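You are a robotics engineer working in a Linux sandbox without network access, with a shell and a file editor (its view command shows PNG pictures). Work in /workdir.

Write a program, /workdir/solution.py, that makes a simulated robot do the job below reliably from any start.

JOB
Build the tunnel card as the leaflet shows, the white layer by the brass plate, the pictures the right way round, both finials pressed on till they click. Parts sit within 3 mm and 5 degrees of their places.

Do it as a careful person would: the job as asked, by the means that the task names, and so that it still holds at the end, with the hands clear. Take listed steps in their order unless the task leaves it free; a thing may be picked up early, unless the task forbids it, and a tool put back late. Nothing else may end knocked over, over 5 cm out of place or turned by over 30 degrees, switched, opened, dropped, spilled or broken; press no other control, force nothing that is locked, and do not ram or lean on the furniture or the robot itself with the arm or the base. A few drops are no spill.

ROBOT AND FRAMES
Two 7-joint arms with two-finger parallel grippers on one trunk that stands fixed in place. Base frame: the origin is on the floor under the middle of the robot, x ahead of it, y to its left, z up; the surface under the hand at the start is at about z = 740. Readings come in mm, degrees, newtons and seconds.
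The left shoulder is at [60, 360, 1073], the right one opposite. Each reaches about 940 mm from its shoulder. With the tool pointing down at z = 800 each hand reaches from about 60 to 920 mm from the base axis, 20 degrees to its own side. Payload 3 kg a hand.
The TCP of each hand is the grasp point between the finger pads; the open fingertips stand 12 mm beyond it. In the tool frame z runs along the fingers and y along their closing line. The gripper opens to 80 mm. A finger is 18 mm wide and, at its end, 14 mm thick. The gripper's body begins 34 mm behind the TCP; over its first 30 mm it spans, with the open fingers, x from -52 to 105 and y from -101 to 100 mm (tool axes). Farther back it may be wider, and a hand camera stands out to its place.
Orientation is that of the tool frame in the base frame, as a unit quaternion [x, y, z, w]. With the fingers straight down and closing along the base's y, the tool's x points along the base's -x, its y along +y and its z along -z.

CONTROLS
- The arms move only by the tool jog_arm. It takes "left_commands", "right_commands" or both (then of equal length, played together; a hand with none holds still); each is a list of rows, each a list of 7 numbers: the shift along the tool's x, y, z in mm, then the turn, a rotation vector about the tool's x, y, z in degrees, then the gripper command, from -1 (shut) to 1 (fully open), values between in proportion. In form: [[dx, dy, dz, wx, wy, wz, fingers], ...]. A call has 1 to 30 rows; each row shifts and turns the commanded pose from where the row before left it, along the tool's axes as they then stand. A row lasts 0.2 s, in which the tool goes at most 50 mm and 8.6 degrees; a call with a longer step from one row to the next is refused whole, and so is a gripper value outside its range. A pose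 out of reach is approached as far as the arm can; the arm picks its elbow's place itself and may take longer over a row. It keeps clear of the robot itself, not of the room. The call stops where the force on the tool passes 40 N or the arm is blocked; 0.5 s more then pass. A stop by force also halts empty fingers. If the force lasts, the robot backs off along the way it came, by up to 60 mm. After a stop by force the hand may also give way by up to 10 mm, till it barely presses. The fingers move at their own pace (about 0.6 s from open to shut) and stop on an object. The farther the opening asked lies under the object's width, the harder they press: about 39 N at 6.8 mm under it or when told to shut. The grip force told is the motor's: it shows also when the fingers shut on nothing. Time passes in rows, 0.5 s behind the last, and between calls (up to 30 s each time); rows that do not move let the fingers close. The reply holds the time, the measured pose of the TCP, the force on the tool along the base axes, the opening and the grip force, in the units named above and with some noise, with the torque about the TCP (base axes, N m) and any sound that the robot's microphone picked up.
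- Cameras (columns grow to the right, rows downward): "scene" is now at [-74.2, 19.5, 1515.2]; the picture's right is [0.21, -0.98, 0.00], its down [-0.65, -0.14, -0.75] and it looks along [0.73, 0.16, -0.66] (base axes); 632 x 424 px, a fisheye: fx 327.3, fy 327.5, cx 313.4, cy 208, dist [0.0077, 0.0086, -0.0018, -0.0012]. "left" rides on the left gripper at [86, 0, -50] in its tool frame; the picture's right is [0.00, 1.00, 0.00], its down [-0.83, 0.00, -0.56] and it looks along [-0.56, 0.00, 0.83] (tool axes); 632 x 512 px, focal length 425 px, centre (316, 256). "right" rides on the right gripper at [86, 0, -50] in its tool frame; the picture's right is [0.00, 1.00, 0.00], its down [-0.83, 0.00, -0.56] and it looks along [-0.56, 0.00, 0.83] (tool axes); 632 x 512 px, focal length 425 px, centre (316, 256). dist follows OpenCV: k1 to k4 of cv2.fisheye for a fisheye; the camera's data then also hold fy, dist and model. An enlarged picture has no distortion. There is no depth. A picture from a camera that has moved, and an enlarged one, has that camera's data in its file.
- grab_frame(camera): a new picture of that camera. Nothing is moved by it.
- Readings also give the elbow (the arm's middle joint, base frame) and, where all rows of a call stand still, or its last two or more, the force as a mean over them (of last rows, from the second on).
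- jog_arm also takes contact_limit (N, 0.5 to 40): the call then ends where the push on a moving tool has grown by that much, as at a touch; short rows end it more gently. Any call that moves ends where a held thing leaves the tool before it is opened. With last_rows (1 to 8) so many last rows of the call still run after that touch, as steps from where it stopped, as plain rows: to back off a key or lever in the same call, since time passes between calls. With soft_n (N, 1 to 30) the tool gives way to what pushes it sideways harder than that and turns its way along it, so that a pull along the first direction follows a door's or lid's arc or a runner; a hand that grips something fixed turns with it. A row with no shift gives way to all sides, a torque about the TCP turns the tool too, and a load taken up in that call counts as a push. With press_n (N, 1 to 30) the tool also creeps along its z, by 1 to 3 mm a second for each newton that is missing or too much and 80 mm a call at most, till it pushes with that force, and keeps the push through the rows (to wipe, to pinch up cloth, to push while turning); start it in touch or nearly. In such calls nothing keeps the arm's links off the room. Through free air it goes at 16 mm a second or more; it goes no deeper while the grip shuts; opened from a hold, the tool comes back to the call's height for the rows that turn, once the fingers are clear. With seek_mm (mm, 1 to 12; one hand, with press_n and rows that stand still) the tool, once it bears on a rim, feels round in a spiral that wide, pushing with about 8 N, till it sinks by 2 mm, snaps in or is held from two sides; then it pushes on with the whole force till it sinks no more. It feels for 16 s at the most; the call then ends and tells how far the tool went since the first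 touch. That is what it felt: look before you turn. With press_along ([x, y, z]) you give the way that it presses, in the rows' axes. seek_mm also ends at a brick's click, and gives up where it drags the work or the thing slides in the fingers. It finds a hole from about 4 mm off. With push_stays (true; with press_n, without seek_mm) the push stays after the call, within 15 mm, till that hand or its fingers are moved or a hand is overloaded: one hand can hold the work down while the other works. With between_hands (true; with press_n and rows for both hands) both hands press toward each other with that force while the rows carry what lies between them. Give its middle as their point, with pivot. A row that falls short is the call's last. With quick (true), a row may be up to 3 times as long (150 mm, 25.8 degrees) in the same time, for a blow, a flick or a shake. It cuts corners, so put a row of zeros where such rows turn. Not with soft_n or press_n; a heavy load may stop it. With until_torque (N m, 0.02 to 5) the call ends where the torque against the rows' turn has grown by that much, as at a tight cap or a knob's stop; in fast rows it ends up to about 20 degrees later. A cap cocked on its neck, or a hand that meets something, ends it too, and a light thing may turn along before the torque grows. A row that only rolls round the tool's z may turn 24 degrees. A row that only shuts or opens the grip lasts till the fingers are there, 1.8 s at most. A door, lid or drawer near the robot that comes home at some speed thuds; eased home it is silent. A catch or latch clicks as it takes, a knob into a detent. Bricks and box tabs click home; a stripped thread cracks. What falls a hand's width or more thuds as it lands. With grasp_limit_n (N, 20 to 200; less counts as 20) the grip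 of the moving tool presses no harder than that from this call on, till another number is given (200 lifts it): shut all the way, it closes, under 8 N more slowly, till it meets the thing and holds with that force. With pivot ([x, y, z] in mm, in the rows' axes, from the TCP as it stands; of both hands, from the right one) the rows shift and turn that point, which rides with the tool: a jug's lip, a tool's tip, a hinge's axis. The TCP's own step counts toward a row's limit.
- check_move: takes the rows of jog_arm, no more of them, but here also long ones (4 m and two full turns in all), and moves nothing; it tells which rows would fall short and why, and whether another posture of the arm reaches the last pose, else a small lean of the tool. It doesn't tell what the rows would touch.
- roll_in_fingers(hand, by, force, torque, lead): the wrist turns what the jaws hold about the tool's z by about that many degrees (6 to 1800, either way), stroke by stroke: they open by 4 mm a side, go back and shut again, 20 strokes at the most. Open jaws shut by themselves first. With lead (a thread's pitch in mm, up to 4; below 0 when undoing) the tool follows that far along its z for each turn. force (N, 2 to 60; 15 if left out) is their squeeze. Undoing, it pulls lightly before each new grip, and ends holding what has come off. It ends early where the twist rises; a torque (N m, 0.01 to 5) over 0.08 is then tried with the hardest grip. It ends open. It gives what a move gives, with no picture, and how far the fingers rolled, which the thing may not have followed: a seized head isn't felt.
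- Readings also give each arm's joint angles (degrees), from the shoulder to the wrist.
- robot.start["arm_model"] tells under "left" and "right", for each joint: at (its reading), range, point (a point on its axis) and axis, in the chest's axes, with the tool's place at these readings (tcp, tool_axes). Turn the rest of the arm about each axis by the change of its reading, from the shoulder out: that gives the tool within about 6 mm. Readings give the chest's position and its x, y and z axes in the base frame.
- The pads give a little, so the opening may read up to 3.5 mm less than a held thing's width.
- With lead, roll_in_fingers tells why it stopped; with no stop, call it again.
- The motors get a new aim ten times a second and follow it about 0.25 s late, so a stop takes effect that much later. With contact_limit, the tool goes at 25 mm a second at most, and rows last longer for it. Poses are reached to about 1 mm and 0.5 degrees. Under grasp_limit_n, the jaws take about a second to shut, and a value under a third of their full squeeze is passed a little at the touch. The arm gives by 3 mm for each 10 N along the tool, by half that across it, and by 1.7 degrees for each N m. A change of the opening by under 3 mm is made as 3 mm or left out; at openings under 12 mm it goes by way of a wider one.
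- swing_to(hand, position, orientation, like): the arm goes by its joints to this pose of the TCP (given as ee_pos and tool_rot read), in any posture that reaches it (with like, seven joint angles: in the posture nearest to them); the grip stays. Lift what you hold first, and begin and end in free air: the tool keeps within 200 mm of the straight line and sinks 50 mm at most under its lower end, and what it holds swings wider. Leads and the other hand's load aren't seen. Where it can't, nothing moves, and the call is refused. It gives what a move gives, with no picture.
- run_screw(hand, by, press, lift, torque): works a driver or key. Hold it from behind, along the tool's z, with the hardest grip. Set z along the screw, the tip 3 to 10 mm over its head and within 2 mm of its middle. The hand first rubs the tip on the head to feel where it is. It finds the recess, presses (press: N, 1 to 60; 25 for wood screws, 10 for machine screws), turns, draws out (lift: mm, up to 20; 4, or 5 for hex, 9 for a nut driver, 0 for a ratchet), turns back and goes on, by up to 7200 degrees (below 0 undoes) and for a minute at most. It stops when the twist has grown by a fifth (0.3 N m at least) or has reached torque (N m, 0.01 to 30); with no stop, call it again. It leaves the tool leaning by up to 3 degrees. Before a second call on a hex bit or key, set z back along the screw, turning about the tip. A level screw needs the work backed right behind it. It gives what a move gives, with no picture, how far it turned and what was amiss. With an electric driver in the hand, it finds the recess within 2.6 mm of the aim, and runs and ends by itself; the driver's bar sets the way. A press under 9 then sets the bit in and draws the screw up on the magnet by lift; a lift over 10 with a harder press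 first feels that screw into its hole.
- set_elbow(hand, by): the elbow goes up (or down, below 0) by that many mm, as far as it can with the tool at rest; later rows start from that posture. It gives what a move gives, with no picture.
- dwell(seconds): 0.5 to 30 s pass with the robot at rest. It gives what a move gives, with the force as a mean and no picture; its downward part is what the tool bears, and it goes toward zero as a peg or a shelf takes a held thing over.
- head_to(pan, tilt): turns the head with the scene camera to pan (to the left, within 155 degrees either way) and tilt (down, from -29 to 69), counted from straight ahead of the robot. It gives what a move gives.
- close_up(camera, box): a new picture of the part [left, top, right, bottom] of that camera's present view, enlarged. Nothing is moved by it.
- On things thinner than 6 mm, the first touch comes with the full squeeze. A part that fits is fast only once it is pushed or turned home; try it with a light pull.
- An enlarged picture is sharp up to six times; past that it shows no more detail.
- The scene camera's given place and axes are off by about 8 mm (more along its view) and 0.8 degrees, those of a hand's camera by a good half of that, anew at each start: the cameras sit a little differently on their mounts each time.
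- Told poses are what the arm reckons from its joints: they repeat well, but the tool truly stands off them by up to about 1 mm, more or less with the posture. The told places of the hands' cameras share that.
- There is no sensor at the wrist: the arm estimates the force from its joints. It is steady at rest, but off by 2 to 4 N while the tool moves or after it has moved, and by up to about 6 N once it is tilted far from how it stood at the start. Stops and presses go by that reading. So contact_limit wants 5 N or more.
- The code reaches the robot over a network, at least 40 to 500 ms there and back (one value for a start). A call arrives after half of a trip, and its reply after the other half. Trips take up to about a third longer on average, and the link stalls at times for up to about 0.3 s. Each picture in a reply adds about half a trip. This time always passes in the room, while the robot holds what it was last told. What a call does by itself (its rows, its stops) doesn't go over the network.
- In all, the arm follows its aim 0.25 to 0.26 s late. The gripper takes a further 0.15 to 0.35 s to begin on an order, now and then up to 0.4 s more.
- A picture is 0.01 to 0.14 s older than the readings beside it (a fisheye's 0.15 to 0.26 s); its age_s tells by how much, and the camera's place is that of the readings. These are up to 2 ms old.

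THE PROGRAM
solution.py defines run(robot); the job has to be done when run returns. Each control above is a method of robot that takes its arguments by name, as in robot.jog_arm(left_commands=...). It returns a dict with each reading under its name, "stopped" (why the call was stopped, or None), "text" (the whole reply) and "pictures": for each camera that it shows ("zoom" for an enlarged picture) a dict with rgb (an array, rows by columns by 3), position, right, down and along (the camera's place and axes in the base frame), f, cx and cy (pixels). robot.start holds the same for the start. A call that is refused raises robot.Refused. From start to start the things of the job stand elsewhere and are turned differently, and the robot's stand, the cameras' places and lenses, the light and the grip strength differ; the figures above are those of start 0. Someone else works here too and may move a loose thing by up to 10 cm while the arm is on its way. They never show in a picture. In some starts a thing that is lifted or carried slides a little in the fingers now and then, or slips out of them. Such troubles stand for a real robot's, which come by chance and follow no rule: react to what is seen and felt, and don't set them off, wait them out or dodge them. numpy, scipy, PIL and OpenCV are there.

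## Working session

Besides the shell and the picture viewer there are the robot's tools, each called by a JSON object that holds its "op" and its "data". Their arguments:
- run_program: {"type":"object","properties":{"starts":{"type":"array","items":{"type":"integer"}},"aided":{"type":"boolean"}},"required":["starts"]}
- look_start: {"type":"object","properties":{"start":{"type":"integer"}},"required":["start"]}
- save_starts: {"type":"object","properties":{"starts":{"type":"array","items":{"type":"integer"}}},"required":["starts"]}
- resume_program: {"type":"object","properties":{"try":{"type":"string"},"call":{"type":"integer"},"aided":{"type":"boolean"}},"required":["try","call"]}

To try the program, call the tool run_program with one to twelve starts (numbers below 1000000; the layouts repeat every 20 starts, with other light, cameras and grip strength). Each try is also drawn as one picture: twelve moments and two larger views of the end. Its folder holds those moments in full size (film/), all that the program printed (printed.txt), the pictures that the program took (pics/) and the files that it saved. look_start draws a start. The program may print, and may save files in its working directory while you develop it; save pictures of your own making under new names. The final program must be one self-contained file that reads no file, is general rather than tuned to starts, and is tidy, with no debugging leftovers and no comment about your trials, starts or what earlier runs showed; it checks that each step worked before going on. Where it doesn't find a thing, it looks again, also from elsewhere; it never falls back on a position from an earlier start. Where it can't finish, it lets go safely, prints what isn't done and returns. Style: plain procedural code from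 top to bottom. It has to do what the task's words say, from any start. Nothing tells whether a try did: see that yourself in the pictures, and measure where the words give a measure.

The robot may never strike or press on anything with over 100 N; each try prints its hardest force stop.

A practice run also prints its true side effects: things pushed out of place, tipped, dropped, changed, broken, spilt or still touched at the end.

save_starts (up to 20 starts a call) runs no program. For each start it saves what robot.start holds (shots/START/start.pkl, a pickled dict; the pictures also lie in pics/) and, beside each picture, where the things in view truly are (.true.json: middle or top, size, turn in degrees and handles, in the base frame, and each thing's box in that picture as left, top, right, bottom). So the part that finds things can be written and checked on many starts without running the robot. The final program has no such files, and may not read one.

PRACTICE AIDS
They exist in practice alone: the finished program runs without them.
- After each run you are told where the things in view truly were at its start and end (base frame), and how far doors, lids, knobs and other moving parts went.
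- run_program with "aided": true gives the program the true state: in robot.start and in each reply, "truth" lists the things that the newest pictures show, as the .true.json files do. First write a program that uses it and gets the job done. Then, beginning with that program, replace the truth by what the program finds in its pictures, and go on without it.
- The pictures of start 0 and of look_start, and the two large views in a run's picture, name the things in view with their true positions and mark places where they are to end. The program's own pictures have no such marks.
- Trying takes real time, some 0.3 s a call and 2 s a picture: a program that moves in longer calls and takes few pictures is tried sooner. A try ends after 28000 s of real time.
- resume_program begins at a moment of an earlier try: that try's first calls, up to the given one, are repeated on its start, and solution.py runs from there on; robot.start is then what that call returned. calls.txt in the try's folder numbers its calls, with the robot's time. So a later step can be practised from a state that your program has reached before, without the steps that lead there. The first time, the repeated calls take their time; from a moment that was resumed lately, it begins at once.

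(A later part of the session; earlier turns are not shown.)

```bash
cd /workdir; cat src/a_base.py src/b_arm.py
```

```text
"""Builds the tunnel card: two sides, six layers, the top bar and two finials on the plinth.

Lengths are in mm and angles in degrees. A pose is a 4 x 4 matrix in the base frame.
Each part is found by its colour and outline, and measured by fitting its edges to pictures.
"""
import collections
import itertools
import math
import types

import cv2
import numpy as np
from numpy.linalg import inv, norm
from scipy.ndimage import gaussian_filter1d, maximum_filter1d
from scipy.optimize import least_squares
from scipy.spatial.transform import Rotation

TABLE = 740.0
CLEAR = TABLE + 150  # whatever travels stays above this height
SIGN = {'left': 1, 'right': -1}
OTHER = {'left': 'right', 'right': 'left'}
S = types.SimpleNamespace()  # all that is known of the robot and the parts


class Setback(Exception):
    """A step went wrong; the part has to be looked for and taken anew."""


# ---------------------------------------------------------------- poses

def frame(place=(0, 0, 0), turn=(0, 0, 0)):
    pose = np.eye(4)
    pose[:3, :3] = Rotation.from_rotvec(turn, degrees=True).as_matrix()
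    pose[:3, 3] = place
    return pose


def twist(six):
    return frame(six[:3], six[3:])


def untwist(pose):
    return np.r_[pose[:3, 3], Rotation.from_matrix(pose[:3, :3]).as_rotvec(degrees=True)]


def apply(pose, points):
    return np.asarray(points, float) @ pose[:3, :3].T + pose[:3, 3]


def raised(pose, by):
    return frame((0, 0, by)) @ pose


def down(place, yaw=0, pitch=0):
    """A tool pose with the fingers down; a positive pitch lowers the camera's side."""
    return frame(place, (0, 0, yaw)) @ frame(turn=(0, 180 - pitch, 0))


def heading(vector):
    return math.degrees(math.atan2(vector[1], vector[0]))


def tilt(pose):
    return math.degrees(math.acos(np.clip(pose[2, 2], -1, 1)))


def slant(pose):
    """How far a tool points off straight down."""
    return 180 - tilt(pose)


def wrap(angle):
    return (angle + 180) % 360 - 180


# ---------------------------------------------------------------- shapes
# A shape has straight edges, boxes (x0, x1, y0, y1, z0, z1) that fill it, and round posts
# (x, y, outline of (radius, z) from the top down). Each part's origin is the middle of its top.

def shape(edges, boxes, posts=()):
    return {'edges': np.array(edges, float).reshape(-1, 2, 3), 'boxes': np.array(boxes, float), 'posts': list(posts)}


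def loop(points):
    return [(points[i - 1], points[i]) for i in range(len(points))]


def circle(u, v, radius, n):
    return [(u + radius * math.cos(a), v + radius * math.sin(a)) for a in np.arange(n) * 2 * math.pi / n]


def rectangle(x0, x1, y0, y1, z):
    return loop([(x0, y0, z), (x1, y0, z), (x1, y1, z), (x0, y1, z)])


def box_edges(x0, x1, y0, y1, z0, z1):
    uprights = [((x, y, z0), (x, y, z1)) for x in (x0, x1) for y in (y0, y1)]
    return rectangle(x0, x1, y0, y1, z0) + rectangle(x0, x1, y0, y1, z1) + uprights


def prism(near, far):
    return loop(near) + loop(far) + list(zip(near, far))


def plinth_shape():
    body = (-73, 73, -52, 52, -18, 0)
    slots = rectangle(56.7, 66.7, -30.3, 30.3, 0) + rectangle(-66.7, -56.7, -30.3, 30.3, 0)
    return shape(box_edges(*body) + slots, [body])


def side_shape():
    """The grooves open toward +x."""
    wall, tenon = (-5.5, 0.6, -46, 46, -88, 0), (-4.7, 4.7, -30, 30, -97.5, -88)
    edges, boxes = box_edges(*wall) + box_edges(*tenon), [wall, tenon]
    for rib in range(-42, 43, 14):
        y0, y1 = max(rib - 5.3, -46), min(rib + 5.3, 46)
        t0, t1 = max(rib - 3.1, -46), min(rib + 3.1, 46)
        boxes.append((0.6, 5.5, y0, y1, -88, -3.7))
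        edges += [((5.5, t0, 0), (5.5, t1, 0)), ((5.5, y0, -88), (5.5, y1, -88))]
        for y, t in ((y0, t0), (y1, t1)):
            edges += [((0.6, t, 0), (5.5, t, 0)), ((5.5, t, 0), (5.5, y, -3.7)), ((5.5, y, -3.7), (5.5, y, -88))]
    pin = (-2.5, 0, [(1.5, 14), (2.5, 12), (2.5, 0)])
    return shape(edges, boxes + [(-4.2, -0.8, -1.7, 1.7, 0, 12)], [pin])


def layer_shape(skyline):
    """Seen from the front (-y), x runs to the right; the skyline is the window's lower rim."""
    rims = [[(-60, 0), (-60, -81), (-57, -84), (57, -84), (60, -81), (60, 0)]]
    boxes = [(-60, 60, -1.5, 1.5, -81, 0)]
    if skyline:
        rims.append([(50, -12.7), (-50, -12.7)] + skyline)
        boxes = [(-60, 60, -1.5, 1.5, -13, 0), (-60, -50, -1.5, 1.5, -81, 0), (50, 60, -1.5, 1.5, -81, 0)]
        boxes += [(a[0], b[0], -1.5, 1.5, -81, min(a[1], b[1])) for a, b in zip(skyline, skyline[1:])]
    edges = []
    for rim in rims:
        edges += prism([(x, -1.5, z) for x, z in rim], [(x, 1.5, z) for x, z in rim])
    for figure, y in itertools.product(() if skyline else (SUN, CLOUD), (-1.5, 1.5)):
        edges += loop([(x, y, z) for x, z in figure])
    return shape(edges, boxes + [(-57, 57, -1.5, 1.5, -84, -81)])


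def bar_shape():
    half = [(-73, -44), (-55, -44), (-55, -10), (55, -10), (55, -44), (73, -44)]
    rim = half + [(-x, -y) for x, y in half]
    edges = prism([(x, y, 0) for x, y in rim], [(x, y, -6) for x, y in rim])
    for x, z in itertools.product((-64, 64), (0, -6)):
        edges += loop([(*point, z) for point in circle(x, 0, 3.3, 10)])
    return shape(edges, [(-73, 73, -10, 10, -6, 0), (-73, -55, -44, 44, -6, 0), (55, 73, -44, 44, -6, 0)])


def hand_boxes(width):
    """The fingers, the gripper's body and the camera, in the tool frame."""
    w = width / 2
    return np.array([(-10.5, 10.5, w, w + 14, -8, 13), (-10.5, 10.5, -w - 14, -w, -8, 13),
                     (-12, 12, w, w + 26, -34, -8), (-12, 12, -w - 26, -w, -34, -8),
                     (-24, 24, -102, 102, -110, -34), (-52, -24, -16, 16, -75, -34), (60, 100, -22, 22, -90, -46)])


def corners(boxes):
    return np.array([c for b in boxes for c in itertools.product(b[0:2], b[2:4], b[4:6])])


SKYLINES = {  # in the order of building, from the back groove to the front one
    'yellow layer': [],
    'purple layer': [(-50, -49.4), (8, -49.4), (18, -40.6), (28, -38.4), (31, -19.5), (35, -15.5), (39, -19.5),
                     (42, -38.4), (50, -37.4)],
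    'red layer': [(-50, -58.6), (-42, -58.6), (-40, -48.4), (-22, -17.4), (-8, -47.4), (-6, -58.6), (50, -58.6)],
    'blue layer': [(-50, -63.4), (-36, -56.4), (-31, -64.4), (-12, -57.4), (-7, -65.4), (14, -55.4), (19, -64.4),
                   (40, -54.4), (50, -62.4)],
    'green layer': [(-50, -53.3), (-44, -68.3), (-39, -59.3), (-33, -70.3), (20, -72.3), (32, -68.3), (37, -57.3),
                    (42, -67.3), (50, -46.5)],
    'white layer': [(-50, -74), (50, -74)],
}
SUN = circle(-2.4, -34.2, 15, 16)
CLOUD = [(-45.7, -22.2), (-28.4, -17.7), (-15.5, -22.3), (-17, -26.6), (-29.1, -22.2), (-45, -25.4)]
FINIAL = shape(loop([(*point, -15) for point in circle(0, 0, 3.75, 10)]), [(-5.6, 5.6, -5.6, 5.6, -15, -1.5)],
               [(0, 0, [(6.6, -1.5), (8.05, -4.2), (8.05, -15)])])
SHAPES = {'plinth': plinth_shape(), 'first side': side_shape(), 'second side': side_shape(),
          **{name: layer_shape(skyline) for name, skyline in SKYLINES.items()},
          'top bar': bar_shape(), 'first finial': FINIAL, 'second finial': FINIAL}
# Where each part belongs, in the plinth's frame; the brass plate is on the plinth's -y face.
PLACES = {'plinth': frame(), 'first side': frame((-61.6, 0, 88)), 'second side': frame((61.6, 0, 88), (0, 0, 180)),
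          **{name: frame((0, 35 - 14 * i, 84)) for i, name in enumerate(SKYLINES)},
          'top bar': frame((0, 0, 94)), 'first finial': frame((-64, 0, 109)), 'second finial': frame((64, 0, 109))}

STANDS_ON = {'plinth': 2, 'side': 11, 'layer': 9, 'bar': 17.5, 'finial': 5}  # a laid-out part's foot over the table
HOLDERS = {  # the boxes of the stand or rest that lie round a laid-out part, in its frame
    'layer': np.array([(-68, 68, -21, 21, -93, -84), (-54, -42, -9, 9, -84, -70), (42, 54, -9, 9, -84, -70)]),
    'side': np.array([(-40, 40, -60, 60, -108, -103), (-13, 13, -52, 52, -103, -88)]),
    'bar': np.array([(-84, 84, -50, 110, -23.5, -18.5), (-73, -55, -40, 40, -18.5, -6), (55, 73, -40, 40, -18.5, -6)])}


def kind(name):
    return name.split()[-1]


def centre(name):
    return (extent(name).min(0) + extent(name).max(0)) / 2


def skin(name, n):
    """Points strewn over the part's faces."""
    rng, boxes = np.random.default_rng(0), SHAPES[name]['boxes']
    size = boxes[:, 1::2] - boxes[:, 0::2]
    which = rng.choice(len(boxes), n, p=size.prod(1) / size.prod(1).sum())
    along = rng.uniform(0.15, 0.85, (n, 3))
    along[np.arange(n), rng.integers(3, size=n)] = rng.integers(2, size=n)
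    return boxes[which, 0::2] + size[which] * along


def extent(name):
    return corners(SHAPES[name]['boxes'])


def outline(names):
    return np.vstack([apply(S.pose[name], extent(name)) for name in names])


def solids(skip=()):
    """The poses and boxes of all parts whose place is known."""
    return [(pose, SHAPES[name]['boxes']) for name, pose in S.pose.items() if name not in skip]


# ---------------------------------------------------------------- the arms

WRIST = (0, 0, -207)  # in the tool frame


def tool(hand):
    pose = frame(S.reply[hand + '_ee_pos'])
    pose[:3, :3] = Rotation.from_quat(S.reply[hand + '_tool_rot']).as_matrix()
    return pose


def width(hand):
    return S.reply[hand + '_width']


def shoulder(hand):
    return np.add(S.robot.start['chest position'], S.robot.start['arm_model'][hand]['point'][0])


def arm_state(hand, pose):
    """The reach that the arm has to spare at this tool pose, the angle of its last joint, and how its wrist is wrung."""
    x, y, z = apply(inv(pose), shoulder(hand))
    spare = 719 - math.hypot(math.hypot(x, y) - 88, z + 207)
    elbow = apply(inv(pose), (shoulder(hand) + apply(pose, WRIST)) / 2 + (0, 0, 75 + 0.7 * spare))
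    wrung = abs(wrap(heading(elbow) - heading((x, y)))) + max(0, 110 - norm(elbow[:2]))
    return spare, wrap(SIGN[hand] * heading(elbow) + 45) - 45, wrung


def strain(hand, pose):
    """0 for an easy tool pose; it grows toward the trunk, the end of the arm's reach and that of the wrist's range."""
    spare, roll, wrung = arm_state(hand, pose)
    cramped = max(0, 250 - norm(apply(pose, WRIST)[:2])) + max(0, spare - 430) + max(0, wrung - 60)
    return max(0, 30 - spare) ** 2 / 60 + 100 * (spare < 3) + max(0, abs(roll + 45) - 150) / 5 + cramped / 4


def jog(hand, rows, **options):
    """Plays the rows; returns why they stopped short, or None."""
    for i in range(0, len(rows), 30):
        commands = [[*map(float, row), S.grip[hand]] for row in rows[i:i + 30]]
        S.reply = S.robot.jog_arm(**{hand + '_commands': commands}, **options)
        S.clicked |= 'snap' in S.reply['text']
        if S.held[hand]:
            S.pose[S.held[hand]] = tool(hand) @ S.hold[hand]
        if S.reply['stopped']:
            return S.reply['stopped']
    return None


def follow(hand, poses, step=40, **options):
    """Moves the tool through the poses in straight lines."""
    rows, now = [], tool(hand)
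    for pose in poses:
        d = untwist(inv(now) @ pose)
        n = math.ceil(max(norm(d[:3]) / step, norm(d[3:]) / 8))
        rows += [np.r_[Rotation.from_rotvec(-d[3:] * i / n, degrees=True).apply(d[:3]), d[3:]] / n for i in range(n)]
        now = pose
    return jog(hand, rows + [np.zeros(6)], **options)


def move(hand, poses, step=40, **options):
    """Like follow, for a way that ought to be free."""
    why = follow(hand, poses, step, **options)
    if why:
        raise Setback(f'the {hand} arm stopped: {why}')


def feel_toward(hand, goal, step):
    """Goes slowly toward the goal till the hand touches something; returns how far it stopped short."""
    follow(hand, [goal], step, contact_limit=8)
    return norm(goal[:3, 3] - tool(hand)[:3, 3])


def fingers(hand, opening):
    S.grip[hand] = opening / 40 - 1
    jog(hand, np.zeros((4, 6)))


def above_all(hand, pose):
    """The pose, raised till the hand and its load clear everything on the table."""
    points = corners(hand_boxes(width(hand)))
    if S.held[hand]:
        points = np.vstack([points, apply(S.hold[hand], extent(S.held[hand]))])
    return raised(pose, max(0, CLEAR - apply(pose, points)[:, 2].min()))


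def cross_over(hand, goal):
    """Goes up, across and down to the goal, turning the way round that the wrist allows."""
    S.parked[hand], start = False, tool(hand)
    turn = Rotation.from_matrix(goal[:3, :3] @ start[:3, :3].T)
    spin = wrap(2 * heading(turn.as_quat()[[3, 2]]))
    lean = (Rotation.from_euler('z', -spin, degrees=True) * turn).as_rotvec(degrees=True)
    if abs(spin) > 25:
        wanted = SIGN[hand] * (arm_state(hand, goal)[1] - S.reply[hand + '_joint angles'][6])
        spin += 360 * round((wanted - spin) / 360)
    shift = goal[:3, 3] - start[:3, 3]
    n = math.ceil(max(norm(shift) / 36, math.hypot(spin, norm(lean)) / 7.5, 1))
    poses = []
    for s in np.linspace(0, 1, n + 1):
        pose = frame(turn=(0, 0, spin * s)) @ frame(turn=lean * s) @ start
        pose[:3, 3] = start[:3, 3] + shift * s
        poses.append(above_all(hand, pose))
    move(hand, poses + [goal])


def park(hand):
    """Takes the hand out to its own side and gives the arm its plain posture back."""
    if S.parked[hand]:
        return
    home = down((520, SIGN[hand] * 500, TABLE + 300))
    cross_over(hand, home)
    if abs(S.reply[hand + '_joint angles'][2]) > 25:
        S.reply = S.robot.swing_to(hand=hand, position=home[:3, 3].tolist(), orientation=[0, 1, 0, 0],
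                                   like=[-17, -5, 0, 130, 0, 55, -17])
    S.parked[hand] = True


def travel(hand, goal):
    park(OTHER[hand])
    cross_over(hand, goal)


def arm_gap(hand, pose):
    """How far the arm would, at this tool pose, be from the other arm as that now stands."""
    def links(pose, elbow):
        wrist = apply(pose, WRIST)
        return np.vstack([np.linspace(pose[:3, 3], wrist, 3), np.linspace(wrist, elbow, 4)])
    own = links(pose, (shoulder(hand) + pose[:3, 3]) / 2 + (-100, 0, 300))
    return norm(own[:, None] - links(tool(OTHER[hand]), S.reply[OTHER[hand] + '_elbow']), axis=2).min()


def clash(pose, opening, solids, margin=3):
    """How much of the hand would, at this tool pose, lie under the table or within the margin of the solids."""
    axes = [[np.linspace(b[i], b[i + 1], 2 + int((b[i + 1] - b[i]) / 7)) for i in (0, 2, 4)] for b in hand_boxes(opening)]
    points = apply(pose, np.vstack([np.stack(np.meshgrid(*a), -1).reshape(-1, 3) for a in axes]))
    hit = points[:, 2] < TABLE - 2
    for place, boxes in solids:
        low, high, p = boxes[:, 0::2] - margin, boxes[:, 1::2] + margin, apply(inv(place), points)
        near = ((p > low.min(0)) & (p < high.max(0))).all(1)
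        hit[near] |= ((p[near, None] > low) & (p[near, None] < high)).all(2).any(1)
    return int(hit.sum())
```

```bash
cd /workdir; cat src/c_see.py; cat src/e_card.py
```

```text
# ---------------------------------------------------------------- pictures and edge fits

MOUNT = frame((86, 0, -50), (0, -34.2, 0)) @ frame(turn=(0, 0, 90))  # a hand's camera in the tool frame


def eye_pose(target, distance, yaw, elevation):
    """The tool pose whose camera faces the target, looking along that yaw and so steeply down."""
    pose = down((0, 0, 0), yaw, 55.8 - elevation)
    eye = pose @ MOUNT
    pose[:3, 3] = target - distance * eye[:3, 2] - eye[:3, 3]
    return pose


def view_from(hand, pose):
    """The data of the hand's camera at this tool pose, and the hands that may stand in its way."""
    hands = [(pose, hand_boxes(width(hand))[:5]), (tool(OTHER[hand]), hand_boxes(width(OTHER[hand])))]
    return {'hand': hand, 'eye': pose @ MOUNT @ S.mount_error[hand], 'f': 425, 'centre': np.array([316, 256]),
            'size': np.array([632, 512]), 'hands': hands}


def picture(hand, points=None):
    """A view from the hand's camera, enlarged on the points if there are any."""
    view = view_from(hand, tool(hand))
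    if points is None:
        shot = S.robot.grab_frame(camera=hand)['pictures'][hand]
    else:
        uv = np.clip(pixels(view, points), 0, view['size'])
        least = max(1 / 6, 85 / norm(points - view['eye'][:3, 3], axis=1).min())
        half = view['centre'] * min(1, max(least, *(np.ptp(uv, axis=0) * 1.1 + 30) / view['size']))
        middle = np.clip((uv.min(0) + uv.max(0)) / 2, half, view['size'] - half)
        box = np.rint(np.r_[middle - half, middle + half]).astype(int).tolist()
        shot = S.robot.close_up(camera=hand, box=box)['pictures']['zoom']
    told = frame(shot['position'])
    told[:3, :3] = Rotation.from_matrix(np.column_stack([shot['right'], shot['down'], shot['along']])).as_matrix()
    return {**view, 'told': told, 'eye': told @ S.mount_error[hand], 'f': shot['f'],
            'centre': np.array([shot['cx'], shot['cy']]), 'size': np.array(shot['rgb'].shape[1::-1]),
            'image': cv2.GaussianBlur(shot['rgb'].astype(np.float32), (0, 0), 0.7)}


def viewpoint(hand, names, distance, wish):
    """The tool pose that suits the arm, shows most of the parts, and meets the wish (a cost of yaw and elevation)."""
    points = np.vstack([apply(S.pose[name], skin(name, 20)) for name in names])
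    target, options = (points.min(0) + points.max(0)) / 2, []
    outward = heading(target - shoulder(hand))
    for turn, elevation, far in itertools.product(range(-105, 106, 15), (30, 42, 54, 66), (0, 60)):
        wanted = eye_pose(target, distance + far, outward + turn, elevation)
        pose = above_all(hand, wanted)
        beyond = apply(pose, corners(hand_boxes(80)))[:, 0].max() - S.back
        cost = strain(hand, pose) + wish(outward + turn, elevation) + abs(turn) / 100 + far / 60 + S.rng.random() * S.setbacks
        cost += (pose[2, 3] - wanted[2, 3]) / 20 + max(0, beyond) / 3 + max(0, 250 - arm_gap(hand, pose)) / 3
        options.append((cost + 10 * (1 - in_sight(view_from(hand, pose), points, solids(skip=names)).mean()), pose))
    return min(options, key=lambda option: option[0])[1]


def look_round(hand, names, distance, count):
    """Enlarged views of the parts from so many different sides."""
    if S.held[OTHER[hand]] not in names:
        park(OTHER[hand])
    views = []

    def wish(yaw, elevation):
        return abs(elevation - 54) / 20 + sum(max(0, 55 - abs(wrap(yaw - heading(view['eye'][:, 2])))) / 8 for view in views)

    for _ in range(count):
        cross_over(hand, viewpoint(hand, names, distance, wish))
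        views.append(picture(hand, outline(names)))
    return views


def pixels(view, points):
    d = apply(inv(view['eye']), points)
    return view['centre'] + view['f'] * d[..., :2] / np.maximum(d[..., 2:], 1)


def sample(image, uv):
    """The image's values at these pixel places; uv has three axes."""
    uv = (uv - 0.5).astype(np.float32)
    return cv2.remap(image, uv[..., 0], uv[..., 1], cv2.INTER_LINEAR, borderMode=cv2.BORDER_REPLICATE)


def in_sight(view, points, blockers):
    """Which of the points lie in the picture with nothing in front of them."""
    uv = pixels(view, points)
    seen = ((uv > 3) & (uv < view['size'] - 3)).all(1)
    for pose, boxes in blockers + view['hands']:
        eye = apply(inv(pose), view['eye'][:3, 3])
        rays = apply(inv(pose), points[seen])[:, None] - eye + 1e-9
        t0, t1 = (boxes[:, 0::2] + 0.05 - eye) / rays, (boxes[:, 1::2] - 0.05 - eye) / rays
        enter, leave = np.minimum(t0, t1).max(2), np.maximum(t0, t1).min(2)
        seen[seen] = ~((enter < leave) & (enter < 1) & (leave > 0)).any(1)
    return seen


def post_edges(post, eye):
    """The outline and the rims of a round post, as they show from the eye."""
    x, y, outline = post
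    facing = math.atan2(eye[1] - y, eye[0] - x)
    angles = facing + np.linspace(-0.5, 1.5, 17) * math.pi
    rings = [np.column_stack([x + r * np.cos(angles), y + r * np.sin(angles), np.full(17, z)]) for r, z in outline]
    edges = [(a[i], b[i]) for a, b in zip(rings, rings[1:]) for i in (0, 8)]
    for ring, whole in ((rings[0], eye[2] > outline[0][1]), (rings[-1], eye[2] < outline[-1][1])):
        edges += list(zip(ring[:16 if whole else 8], ring[1:]))
    return np.array(edges)


def visible_pieces(view, poses, blockers):
    """The parts' edges that show in the view, cut into short pieces (base frame)."""
    edges = []
    for name, pose in poses.items():
        eye = apply(inv(pose), view['eye'][:3, 3])
        edges += [apply(pose, e) for e in (SHAPES[name]['edges'], *(post_edges(p, eye) for p in SHAPES[name]['posts']))]
    edges = np.vstack(edges)
    uv, length = pixels(view, edges), norm(edges[:, 1] - edges[:, 0], axis=1)
    counts = np.ceil(np.minimum(norm(uv[:, 1] - uv[:, 0], axis=1) / 28, length / 1.5)).astype(int)
    which = np.repeat(np.arange(len(edges)), counts)
    number = np.arange(len(which)) - np.repeat(np.cumsum(counts) - counts, counts)
    along = (number[:, None] + (0.1, 0.9)) / counts[which, None]
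    pieces = edges[which, :1] + (edges[which, 1:] - edges[which, :1]) * along[..., None]
    uv = pixels(view, pieces)
    own = [(pose, SHAPES[name]['boxes']) for name, pose in poses.items()]
    seen = in_sight(view, pieces.reshape(-1, 3), own + blockers).reshape(-1, 2).all(1)
    return pieces[seen & (norm(uv[:, 1] - uv[:, 0], axis=1) > 1.5)]


def edge_profiles(view, pieces, offsets):
    """For each piece: its middle and normal in the picture, and how strong an edge is at each offset across it."""
    ends = pixels(view, pieces)
    run = ends[:, 1] - ends[:, 0]
    normals = run[:, ::-1] * (-1, 1) / (norm(run, axis=1, keepdims=True) + 1e-9)
    across = normals[:, None] * np.pad(offsets, 2, 'reflect', reflect_type='odd')[:, None]
    colours = sum(sample(view['image'], (ends[:, 0] + run * t)[:, None] + across) for t in np.linspace(0, 1, 7)) / 7
    contrast = norm(colours[:, 4:] - colours[:, :-4], axis=2) / ((colours[:, 4:] + colours[:, :-4]).mean(2) / 2 + 25)
    return ends.mean(1), normals, contrast


def nearest_edges(view, pieces, reach):
    """For each piece: the nearest edge point in the picture, the normal, and a weight that is 0 if there is none."""
    offsets = np.arange(-reach, reach + 0.1, 0.5)
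    middles, normals, c = edge_profiles(view, pieces, offsets)
    peak = (c[:, 1:-1] >= c[:, :-2]) & (c[:, 1:-1] > c[:, 2:]) & (c[:, 1:-1] > 0.035)
    weights = peak * c[:, 1:-1] / (c[:, 1:-1] + 0.15)
    i, k = np.arange(len(c)), (weights * np.exp(-2 * (offsets[1:-1] / reach) ** 2)).argmax(1)
    left, top, right = c[i, k], c[i, k + 1], c[i, k + 2]
    offset = offsets[k + 1] + np.clip(0.25 * (left - right) / np.minimum(left - 2 * top + right, -1e-6), -0.5, 0.5)
    return middles + normals * offset[:, None], normals, weights[i, k]


def best_change(x, step, slopes, strength, offsets):
    """Random search, ever finer, for the change of x that lays most pieces on edges."""
    rng, best = np.random.default_rng(0), np.zeros((1, 6))
    pitch = offsets[1] - offsets[0]
    spread = norm(slopes, axis=1).mean() / pitch
    while True:
        size = max(1, int(step * spread / 4))
        blurred = gaussian_filter1d(maximum_filter1d(strength, size, axis=1), size / 2, axis=1)
        tries = np.vstack([best, best[rng.integers(len(best), size=3000)] + step * rng.normal(size=(3000, 6))])
        k = np.clip(np.rint((tries @ slopes.T - offsets[0]) / pitch).astype(int), 0, len(offsets) - 1)
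        score = blurred[np.arange(len(slopes)), k].mean(1) - 0.002 * ((x + tries) ** 2).sum(1)
        best = tries[np.argsort(-score)[:40]]
        if step * spread < 1.2:
            return best[0]
        step *= 0.6


def fit(views, poses, sigma, about):
    """Moves the parts together till their edges match the views.

    sigma tells how far they may be off along and round the axes of the frame `about`.
    Returns the motion and the share of their edges that the pictures then bear out.
    """
    blockers, x = solids(skip=poses), np.zeros(6)

    def motion(x):
        return about @ twist(x * sigma) @ inv(about)

    def sighting(view, reach):
        pieces = visible_pieces(view, {name: motion(x) @ pose for name, pose in poses.items()}, blockers)
        if len(pieces) < 6:
            return None
        points, normals, weights = nearest_edges(view, pieces, reach)
        middles = pixels(view, pieces).mean(1)
        nudged = [pixels(view, apply(motion(x + 0.01 * d) @ inv(motion(x)), pieces)).mean(1) for d in np.eye(6)]
        return view, pieces, ((np.array(nudged) - middles) * normals).sum(2).T / 0.01, ((points - middles) * normals).sum(1), weights

    for step, reach in ((1.3, 3), (0.6, 3), (0.3, 3), (0, 6), (0, 3), (0, 3)):
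        seen = [s for s in (sighting(view, reach) for view in views) if s]
        if not seen:
            return np.eye(4), 0.0
        slopes, gaps, weights = (np.concatenate([s[i] for s in seen]) for i in (2, 3, 4))
        if step:
            offsets = np.arange(-120, 121) * max(0.5, step * norm(slopes, axis=1).mean() / 50)
            contrast = np.vstack([edge_profiles(view, pieces, offsets)[2] for view, pieces, *_ in seen])
            x = x + best_change(x, step, slopes, contrast / (contrast + 0.15), offsets)
            continue
        for _ in range(4):
            trust = weights / (1 + (4 * gaps / reach) ** 2) * min(1, 40 * len(seen) / len(gaps))
            change = np.linalg.solve(slopes.T * trust @ slopes + np.eye(6), slopes.T * trust @ gaps - x)
            x, gaps = x + change, gaps - slopes @ change
    return motion(x), float(np.mean((weights > 0) & (np.abs(gaps) < 1.5)))


def measure(views, names, sigma, about=None, least=0.6):
    """Corrects the poses of these parts by the views; tells whether they show them there."""
    poses = {name: S.pose[name] for name in names}
    motion, share = fit(views, poses, sigma, poses[names[0]] if about is None else about)
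    if share < least:
        return False
    S.pose.update({name: motion @ pose for name, pose in poses.items()})
    return True
# ---------------------------------------------------------------- the plinth and the cameras

def calibrate(hand):
    """Finds how the hand's camera really sits, from views of the plinth from several sides."""
    sightings, outward = [], heading(S.pose['plinth'][:3, 3] - shoulder(hand))
    park(OTHER[hand])
    for turn, steep, distance in ((-75, 54, 200), (-30, 42, 330), (30, 66, 190), (75, 54, 300)):
        cross_over(hand, viewpoint(hand, ['plinth'], distance,
                                   lambda yaw, elevation: abs(yaw - outward - turn) / 8 + abs(elevation - steep) / 8))
        view = picture(hand, outline(['plinth']) * 1.3 - 0.3 * S.pose['plinth'][:3, 3])
        motion, share = fit([view], {'plinth': S.pose['plinth']}, (9, 9, 5, 0.5, 0.5, 3), S.pose['plinth'])
        if share < 0.7:
            raise Setback('the plinth is not where it was')
        seen = motion @ S.pose['plinth']
        pieces = visible_pieces(view, {'plinth': seen}, solids(skip=['plinth']))
        sightings.append((view, apply(inv(seen), pieces.mean(1)), *nearest_edges(view, pieces, 3)))

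    def plinth_at(x):
        return frame((*seen[:2, 3] + x[:2], TABLE + 20), (0, 0, heading(seen[:2, 0]) + x[2]))

    def residuals(x):
        """x: the plinth's place, the mount's error, and a small error of the arm in each view."""
        out = [x[3:9] / (5, 5, 5, 0.6, 0.6, 0.6)]
        for (view, model, points, normals, weights), wobble in zip(sightings, x[9:].reshape(-1, 6)):
            uv = pixels({**view, 'eye': view['told'] @ twist(x[3:9] + wobble)}, apply(plinth_at(x), model))
            out += [((uv - points) * normals).sum(1) * np.sqrt(weights) / 0.5, wobble / (0.3, 0.3, 0.3, 0.06, 0.06, 0.06)]
        return np.concatenate(out)

    x = least_squares(residuals, np.zeros(9 + 6 * len(sightings))).x
    x = least_squares(residuals, x, loss='soft_l1').x
    if np.abs(x[9:].reshape(-1, 6)[:, :3]).max() > 1.5:
        raise Setback('the views of the plinth disagree')
    S.mount_error[hand], S.pose['plinth'] = twist(x[3:9]), plinth_at(x)
    return [{**view, 'eye': view['told'] @ S.mount_error[hand]} for view, *_ in sightings]


def face_the_plate(views):
    """Turns the plinth's frame so that the brass plate is on its -y face."""
    evidence = []
    for view, y in itertools.product(views, (-52, 52)):
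        eye = apply(inv(S.pose['plinth']), view['eye'][:3, 3])
        spots = apply(S.pose['plinth'], [(x, y, -9) for x in (-12, -4, 4, 12, -45, -35, 35, 45)])
        if eye[1] / y > 1.8 and in_sight(view, spots, solids()).all():
            red = sample(view['image'], pixels(view, spots)[None])[0, :, 0]
            shines = np.median(red[:4]) / np.median(red[4:])
            evidence.append(np.clip(shines - 1.4, -0.4, 0.8) * np.sign(y))
    if abs(sum(evidence)) < 0.25:
        raise Setback('the brass plate was not made out')
    if sum(evidence) > 0:
        S.pose['plinth'] = S.pose['plinth'] @ frame(turn=(0, 0, 180))


def take_stock():
    """Finds the plinth, sets the cameras right by it, and notes roughly where the other parts are."""
    S.pose, views = {}, survey()
    found = [option for view in views[0::4] + views[1::4] for option in candidates('plinth', [view], False)[:1]]
    S.pose['plinth'] = max(found, key=lambda option: option[1])[0]
    S.back = S.pose['plinth'][0, 3] + 130
    face_the_plate(calibrate('left') + calibrate('right'))
    S.overview = views = [{**view, 'eye': view['told'] @ S.mount_error[view['hand']]} for view in views]
    for name in list(PLACES)[1:]:
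        for pose, rating in candidates(name, views, False, kin(name))[:1]:
            if rating > 0.7:
                S.pose[name] = pose
    S.holders = [(pose, HOLDERS[kind(name)]) for name, pose in S.pose.items() if kind(name) in HOLDERS]
    S.back = max(S.back, outline([name for name in S.pose if kind(name) != 'finial'])[:, 0].max() + 30)
    S.built = ['plinth']


# ---------------------------------------------------------------- the card

def goals(name):
    """The poses that are right for the part on the card."""
    turns = {'bar': (0, 180), 'finial': range(0, 360, 30)}.get(kind(name), (0,))
    return [S.pose['plinth'] @ PLACES[name] @ frame(turn=(0, 0, turn)) for turn in turns]


def misfit(name):
    """How the part stands off its place: sideways, upward, and by angle."""
    d = min((untwist(inv(goal) @ S.pose[name]) for goal in goals(name)), key=norm)
    return norm(d[:2]), d[2], norm(d[3:]) * (kind(name) != 'finial') + tilt(S.pose[name]) / 3 * (kind(name) == 'finial')


def in_place(name):
    aside, up, angle = misfit(name)
    return aside < 2.2 and abs(up) < 1.8 and angle < 2.2


def settle_card(plinth):
    """Notes the plinth's pose, and that of the parts on it."""
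    S.pose['plinth'] = plinth
    S.pose.update({name: goals(name)[0] for name in S.built})


def anchored(view):
    """The view, with its eye shifted so that it shows the card where that is known to be."""
    card = {name: S.pose[name] for name in S.built}
    motion, share = fit([view], card, (2, 2, 1.2, 0.15, 0.15, 1), S.pose['plinth'])
    if share < 0.6:
        raise Setback('the card does not look as it should')
    return {**view, 'eye': inv(motion) @ view['eye']}


def find_card():
    """Measures the plinth anew, and searches for it if it has been moved; returns the close views."""
    was = S.pose['plinth']
    for attempt in range(2):
        views = look_round(nearer_hand('plinth'), S.built, 320, 3)
        if measure(views, S.built, (5, 5, 0.4, 0, 0, 3), least=0.7) or measure(views, ['plinth'], (5, 5, 0.4, 0, 0, 3)):
            settle_card(S.pose['plinth'])
            return views
        if attempt == 0:
            for name in S.built:
                del S.pose[name]
            found = candidates('plinth', survey(), False, [was])
            plinth = found[0][0] if found else was
            settle_card(plinth @ frame(turn=(0, 0, 180 * (plinth[:2, 0] @ was[:2, 0] < 0))))
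    settle_card(was)
    raise Setback('the card was not found')


def audit():
    """Looks the card over from the top down; a part that is not seen in its place no longer counts as built."""
    views = [anchored(view) for view in find_card()]
    for name in S.built[:0:-1]:
        if measure(views, [name], (1, 1, 2, 1, 1, 1), least=0.45) and in_place(name):
            S.pose[name] = goals(name)[0]
            if kind(name) == 'bar':  # it locks in, and hides, all that is under it
                return
        else:
            S.built.remove(name)
```

```bash
cd /workdir; cat src/d_find.py
```

```text
# ---------------------------------------------------------------- searching for a part

# Colours against the table's, as logarithms (brightness, red over green, green over blue): mean and spread.
COLOURS = {'plinth': ((-0.35, 0.04, -0.18), (0.35, 0.09, 0.13)), 'bar': ((-0.38, 0.06, -0.16), (0.3, 0.08, 0.12)),
           'side': ((-0.45, 0.11, 0.05), (0.45, 0.08, 0.16)), 'finial': ((-0.55, -0.5, -1.2), (0.6, 0.2, 0.3)),
           'yellow': ((-0.7, 0, 1.5), (0.6, 0.4, 0.65)), 'purple': ((-0.6, 0.22, -1.05), (0.6, 0.2, 0.35)),
           'red': ((-0.95, 1.1, 0.1), (0.7, 0.35, 0.35)), 'blue': ((-0.8, -0.65, -1.15), (0.7, 0.35, 0.4)),
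           'green': ((-0.8, -0.85, 0.4), (0.7, 0.35, 0.35)), 'white': ((0.1, -0.19, -0.42), (0.45, 0.1, 0.16)),
           'table': ((0, 0, 0), (0.3, 0.08, 0.13))}
BENCH = np.array([(300, -520, TABLE), (930, 460, TABLE + 120)])  # the room in which parts are looked for


def table_colour(views):
    logs = np.log(np.vstack([view['image'][::4, ::4].reshape(-1, 3) for view in views]) + 8)
    warmth = logs[:, 0] - logs[:, 2]
    return np.median(logs[warmth >= np.median(warmth)], axis=0)


def likeness(view, name):
    """For each pixel, how well it has the part's colour."""
    logs = np.log(view['image'] + 8) - S.table_colour[view['hand']]
    tint = np.dstack([logs.mean(2), logs[..., 0] - logs[..., 1], logs[..., 1] - logs[..., 2]])
    mean, spread = COLOURS.get(kind(name)) or COLOURS[name.split()[0]]
    return np.exp(-0.5 * (((tint - mean) / spread) ** 2).sum(2)).astype(np.float32)


def edge_maps(view):
    """How clear an edge each pixel shows, for eight directions; the edges of known parts are left out."""
    gx, gy = (cv2.Sobel(view['image'], -1, *order) / 4 for order in ((1, 0), (0, 1)))
    level = view['image'].mean(2) + 25
    unknown = np.ones(level.shape, np.uint8)
    if S.pose:
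        for a, b in pixels(view, visible_pieces(view, S.pose, [])).astype(int):
            cv2.line(unknown, a, b, 0, 4)
    maps = []
    for angle in np.arange(8) * math.pi / 8:
        c, s = math.cos(angle), math.sin(angle)
        contrast = (norm(gy * c - gx * s, axis=2) - 0.7 * norm(gx * c + gy * s, axis=2)) / level
        maps.append(np.clip((contrast - 0.04) / 0.12, 0, 1) * unknown)
    return np.dstack(maps).astype(np.float32)


def depth_map(view):
    """For each pixel, how far off the nearest known part or hand is."""
    depth = np.full(view['size'][::-1], 9999, np.float32)
    for pose, boxes in solids() + view['hands']:
        for box in boxes:
            points = apply(pose, corners([box]))
            distances = apply(inv(view['eye']), points)[:, 2]
            if distances.min() > 10:
                covered = cv2.fillConvexPoly(np.zeros(depth.shape, np.uint8), cv2.convexHull(pixels(view, points).astype(np.int32)), 1)
                depth[(covered > 0) & (depth > distances.mean())] = distances.mean()
    return depth


def probes(name):
    """For each octant that an eye may be in, the ends of pieces of the part's edges that it sees."""
    pieces = []
    for signs in itertools.product((-1, 1), repeat=3):
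        along = -np.array(signs) / math.sqrt(3)
        eye = frame(centre(name) - 400 * along, Rotation.align_vectors([along], [(0, 0, 1)])[0].as_rotvec(degrees=True))
        seen = visible_pieces({'eye': eye, 'f': 1400, 'centre': 400, 'size': 800, 'hands': []}, {name: np.eye(4)}, [])
        pieces.append(seen[np.linspace(0, len(seen) - 1, 56).astype(int)].reshape(-1, 3))
    return np.array(pieces) - centre(name)


def look_up(view, image, turns, places, points):
    """The sum and count of the image's values under the points of many trial poses.

    If the image has channels, the points go in pairs, and each pair is looked up in the channel of its direction.
    """
    eye = inv(view['eye']).astype(np.float32)
    d = points.astype(np.float32) @ (eye[:3, :3] @ turns.astype(np.float32)).transpose(0, 2, 1)
    d += apply(eye, places).astype(np.float32)[:, None]
    uv = d[..., :2] * (np.float32(view['f']) / np.maximum(d[..., 2:], 1)) + view['centre'].astype(np.float32)
    channel = 0
    if image.ndim == 3:
        run, uv, d = uv[:, 1::2] - uv[:, 0::2], (uv[:, 1::2] + uv[:, 0::2]) / 2, d[:, 0::2]
        channel = np.rint(np.arctan2(run[..., 1], run[..., 0]) * (8 / math.pi)).astype(int) % 8
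    u, v = uv[..., 0].astype(int), uv[..., 1].astype(int)
    shown = (u > 0) & (v > 0) & (u < image.shape[1]) & (v < image.shape[0])
    u, v = u * shown, v * shown
    shown &= d[..., 2] < view['depth'][v, u] + 10
    return (np.atleast_3d(image)[v, u, channel] * shown).sum(1), shown.sum(1)


def mean_over(readings, least):
    """The mean of what look_up read in several views, counting at least so many points."""
    total, count = np.sum(readings, axis=0)
    return total / np.maximum(count, least)


def guesses(name, views, anyhow, hints):
    """Poses in which the part might be, best first: standing as it was laid out, or lying anyhow.

    Many trial poses are strewn over the bench, most where its colour shows and near the hints.
    Those that lie best on its colour and on edges are varied, in ever smaller steps.
    """
    views = [{**view, 'depth': depth_map(view)} for view in views]
    inside, pieces = skin(name, 32) - centre(name), probes(name)
    box = extent(name) - centre(name)
    box = corners([np.column_stack([box.min(0), box.max(0)]).ravel()])
    radius, enough = norm(box[0]), min(2, len(views))
    colours, edges = [likeness(view, name) for view in views], [edge_maps(view) for view in views]
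    colours = [c * (1 - 0.8 * cv2.blur(c, (int(radius) + 20,) * 2)) for c in colours]

    def colour_score(turns, places, points, blur):
        return mean_over([look_up(view, cv2.GaussianBlur(c, (0, 0), blur), turns, places, points)
                          for view, c in zip(views, colours)], len(points) * enough)

    def edge_score(turns, places, reach):
        readings, disc = [], cv2.getStructuringElement(cv2.MORPH_ELLIPSE, (reach * 2 - 1,) * 2)
        for view, e in zip(views, edges):
            e = cv2.GaussianBlur(cv2.dilate(e, disc), (0, 0), reach / 2)
            e -= 0.7 * cv2.blur(e.mean(2), (25, 25))[..., None]
            octant = (np.einsum('nij,ni->nj', turns, view['eye'][:3, 3] - places) > 0) @ (4, 2, 1)
            readings.append(look_up(view, e, turns, places, pieces[octant]))
        return mean_over(readings, 56 * enough)

    def settle(turns, places):
        """Lifts the trial poses out of the table; a standing part has its known height."""
        lowest = (turns[:, 2] @ box.T).min(1)
        places[:, 2] = np.maximum(places[:, 2], TABLE - lowest) if anyhow else TABLE + STANDS_ON[kind(name)] - lowest
        return places

    n, rng = 90000, S.rng
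    places = rng.uniform(*BENCH, (n, 3))
    if not anyhow:
        places = settle(np.eye(3)[None], places)
    weight = colour_score(np.eye(3)[None].repeat(n, 0), places, np.zeros((1, 3)), radius / 4) ** 2 + 1e-9
    places = places[rng.choice(n, n, p=weight / weight.sum())] + rng.normal(size=(n, 3)) * radius / 8
    yaws = rng.uniform(0, 360, n)
    for i, hint in enumerate(hints):
        near = np.arange(i, n // 3, len(hints))
        places[near, :2] = apply(hint, centre(name))[:2] + rng.normal(size=(len(near), 2)) * 45
        yaws[near] = rng.normal(heading(hint[:, 0]), 5, len(near))
    turns = Rotation.from_euler('z', yaws[:, None], degrees=True).as_matrix()
    if anyhow:
        square = Rotation.create_group('O')[rng.integers(24, size=n)]
        askew = Rotation.from_rotvec(rng.normal(size=(n, 3)) * rng.choice((0, 0.15, 0.6), (n, 1)))
        turns = Rotation.from_euler('z', rng.uniform(0, 7, (n, 1))).as_matrix() @ (square * askew).as_matrix()
        places[:, 2] -= 120 * (rng.random(n) < 0.4)
    places = settle(turns, places)
    best = np.argsort(-colour_score(turns, places, inside[:12], 4) - 0.1 * rng.random(n))[:n // 3]
    turns, places = turns[best], places[best]
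    for reach in (8, 6, 5, 4, 3, 2, 2):
        if reach < 8:
            fresh = (np.arange(len(places) * 30) % 30 > 0)[:, None]
            change = rng.normal(size=(len(fresh), 6)) * fresh * reach * rng.uniform(0.3, 1.1, (len(fresh), 1))
            change[:, 3:] *= np.array((anyhow, anyhow, 1)) / max(radius, 30)
            turns = Rotation.from_rotvec(change[:, 3:]).as_matrix() @ turns.repeat(30, 0)
            places = settle(turns, places.repeat(30, 0) + change[:, :3])
        order = np.argsort(-edge_score(turns, places, reach) - 0.7 * colour_score(turns, places, inside, reach / 2))
        cells = np.rint(np.hstack([places / 12, turns[:, :, 2] * 2, turns[:, :, 0] * 2 * (radius > 20)]))[order]
        order = order[np.sort(np.unique(cells, axis=0, return_index=True)[1])]
        regions = np.rint(places[order, :2] / (radius + 10)) @ (1, 1000)
        rank = np.array([np.sum(regions[:i] == region) for i, region in enumerate(regions[:3000])])
        best = order[:3000][rank < reach * 3][:reach * 45]
        turns, places = turns[best], places[best]
    found = []
    for turn, place in zip(turns, places):
        if all(norm(place - apply(other, centre(name))) > max(radius / 3, 14) for other in found):
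            found.append(frame(place, Rotation.from_matrix(turn).as_rotvec(degrees=True)) @ frame(-centre(name)))
    return found


def colour_fault(name, pose, views):
    """How far the pictures lack the part's colour on it, or show it round a finial, as they do on a patch of paint."""
    points, on, beside = apply(pose, skin(name, 300)), [0.0], [0.0]
    for view in views:
        like, others = likeness(view, name), solids(skip=[name])
        seen = in_sight(view, points, [(pose, SHAPES[name]['boxes']), *others])
        on += list(sample(like, pixels(view, points)[None])[0, seen])
        if kind(name) == 'finial' and seen.any():
            ring = apply(pose, centre(name)) + circle(0, 0, 14, 24) @ view['eye'][:3, :2].T
            beside += list(sample(like, pixels(view, ring)[None])[0, in_sight(view, ring, others)] > 0.03)
    return max(0, 0.3 - np.mean(on)) + max(0, np.mean(beside) - 0.1)


def facing(name, pose, views):
    """From -1 to 1: how far a layer's colour follows its skyline rather than that of the layer turned round."""
    if len(SKYLINES.get(name, ())) < 3:
        return 0.0
    x, z = np.mgrid[-48:49, -72:-14].reshape(2, -1)
    own, mirrored = (np.interp(u, *np.transpose(SKYLINES[name])) for u in (x, -x))
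    telling, found = (z < own - 0.5) & (z > mirrored + 0.5), []
    for view in views:
        eye = apply(inv(pose), view['eye'][:3, 3])
        y = np.full(len(x), -1.5 * np.sign(eye[1]) * np.sign(eye[2] + 60))
        pair = [apply(pose, np.column_stack([u, y, z])[telling]) for u in (x, -x)]
        seen = in_sight(view, pair[0], solids(skip=[name])) & in_sight(view, pair[1], solids(skip=[name]))
        solid, clear = (sample(likeness(view, name), pixels(view, points)[None])[0] > 0.03 for points in pair)
        found.append((abs(eye[1]) / norm(eye)) ** 2 * np.array([solid[seen].sum() - clear[seen].sum(), seen.sum() + 20]))
    return np.divide(*np.sum(found, axis=0))


def best_fit(name, guess, views, sigma, flips):
    """Fits the part near the guess, also turned end for end; returns the best pose and how well the views bear it out."""
    middle, options = frame(centre(name)), []
    for flip in [(0, 0, 0), *flips]:
        pose = guess @ middle @ frame(turn=flip) @ inv(middle)
        motion, share = fit(views, {name: pose}, sigma, pose @ middle)
        as_laid_out = pose[2, 2] + pose[0, 1] * (kind(name) == 'layer')
        options.append((share + 0.02 * as_laid_out + 0.4 * facing(name, motion @ pose, views), motion @ pose, share))
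    _, pose, share = max(options, key=lambda option: option[0])
    return pose, share - colour_fault(name, pose, views)


def ratings(name, pose, views, slack):
    """How well each view by itself bears the pose out, given so much slack."""
    sigma, fault = np.multiply((1, 1, 1, 0.4, 0.4, 0.4), slack), colour_fault(name, pose, views)
    return [fit([view], {name: pose}, sigma, pose)[1] - fault for view in views]


def candidates(name, views, anyhow, hints=()):
    """Poses of the part that the views bear out, each with its rating, best first."""
    sigma = (3, 3, 3, 3, 3, 3) if anyhow else (4, 4, 1, 1.5 * (kind(name) == 'layer'), 0, 4)
    flips = [(0, 0, 180)] * (kind(name) in ('side', 'layer')) + [(180, 0, 0), (0, 180, 0)] * anyhow
    if kind(name) == 'finial':
        sigma, flips = (2, 2, 3, 9 * anyhow, 9 * anyhow, 0), [(180, 0, 0)]
    twins = [pose for other, pose in S.pose.items() if other != name and kind(other) == kind(name)]
    free = [pose for pose in guesses(name, views, anyhow, hints) if all(norm(pose[:3, 3] - twin[:3, 3]) > 12 for twin in twins)]
    rated = [best_fit(name, guess, views, sigma, flips) for guess in free[:8 if kind(name) == 'finial' else 5]]
    return sorted([(pose, share - 0.02 * rank) for rank, (pose, share) in enumerate(rated)], key=lambda option: -option[1])


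def survey():
    """Wide views of the bench by the free hands, from slightly different places each time."""
    views = []
    for hand in [hand for hand in SIGN if not S.held[hand]]:
        fingers(hand, 80)
        for spot in ((540, 150, 0, 62), (720, 150, 0, 62), (700, 170, -45, 50), (620, -40, -70, 50)):
            x, y, yaw, elevation = spot + S.rng.uniform(-1, 1, 4) * (20, 30, 8, 4)
            travel(hand, eye_pose((x, SIGN[hand] * y, TABLE + 30), 450, SIGN[hand] * yaw, elevation))
            views.append(picture(hand))
        S.table_colour[hand] = table_colour(views[-4:])
    S.overview = views
    return views


def nearer_hand(name):
    """The free hand whose shoulder is nearer to the part."""
    return min(SIGN, key=lambda hand: norm(S.pose[name][:3, 3] - shoulder(hand)) + 1000 * bool(S.held[hand]))


def inspect(name):
    """Measures a loose part closely from two sides; tells whether it is there."""
    views, pose = look_round(nearer_hand(name), [name], 250, 2), S.pose[name]
    for enough in (0.8, 0.75 if kind(name) == 'finial' else 0.62):
        if kind(name) == 'finial':
            options = [best_fit(name, pose, views, (4, 4, 4, 15, 15, 0), [(180, 0, 0)]),
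                       best_fit(name, frame(apply(pose, centre(name)) - centre(name)), views, (4, 4, 4, 0, 0, 0), [(180, 0, 0)])]
            pose, rating = max(options, key=lambda option: option[1] + 0.1 * (abs(option[0][2, 2]) > 0.99999))
        elif tilt(pose) < 8:
            pose, rating = best_fit(name, pose, views, (4, 4, 2, 2, 1, 3) if enough == 0.8 else (5, 5, 5, 3, 3, 4), [(0, 0, 180)])
        else:
            pose, rating = best_fit(name, pose, views, (4, 4, 4, 4, 4, 4), [(0, 0, 180), (180, 0, 0), (0, 180, 0)])
        if max(rating, min(ratings(name, pose, views, 0.5))) > enough:
            S.pose[name] = pose
            return True
    return False


def locate(name):
    """Makes sure where a loose part is; if it is not where it was, searches the bench for it."""
    if name in S.pose and inspect(name):
        return
    if name in S.pose:
        S.hints[name].append(S.pose.pop(name))
    views, hints = survey(), S.hints[name][-2:]
    options = candidates(name, views, False, hints + kin(name)) + candidates(name, views, True, hints)
    tried = []
    for pose, rating in sorted(options, key=lambda option: -option[1]):
        if rating > 0.55 and len(tried) < 4 and all(norm(untwist(inv(pose) @ other)) > 12 for other in tried):
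            tried.append(pose)
            S.pose[name] = pose
            if inspect(name):
                return
            del S.pose[name]
    raise Setback(f'the {name} was not found')


def kin(name):
    """The poses of the other loose parts of the same kind; such parts are laid out side by side."""
    return [pose for other, pose in S.pose.items() if kind(other) == kind(name) and other not in [name, *S.built]]


def free_spot():
    """A place within reach of both hands with bare table all round it."""
    known = outline([name for name in S.pose if name not in S.held.values()])
    known = np.vstack([known, *(apply(pose, corners(boxes)) for pose, boxes in S.holders)])
    spots = np.array([(x, y, TABLE) for x in range(420, 600, 20) for y in range(-200, 201, 25)])
    disc = np.array([(*point, 0) for radius in (20, 45, 70) for point in circle(0, 0, radius, 12)])
    points, bare = (spots[:, None] + disc).reshape(-1, 3), 0
    for view in S.overview:
        shown = sample(likeness(view, 'table'), pixels(view, points)[None])[0] > 0.2
        bare = np.maximum(bare, shown & in_sight(view, points, []))
    room = norm((spots[:, None] - known)[..., :2], axis=2).min(1)
    cost = 300 * (1 - bare.reshape(len(spots), -1).mean(1)) - np.minimum(room, 140) + norm(spots - (480, 0, TABLE), axis=1) / 5
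    return spots[cost.argmin()]
```

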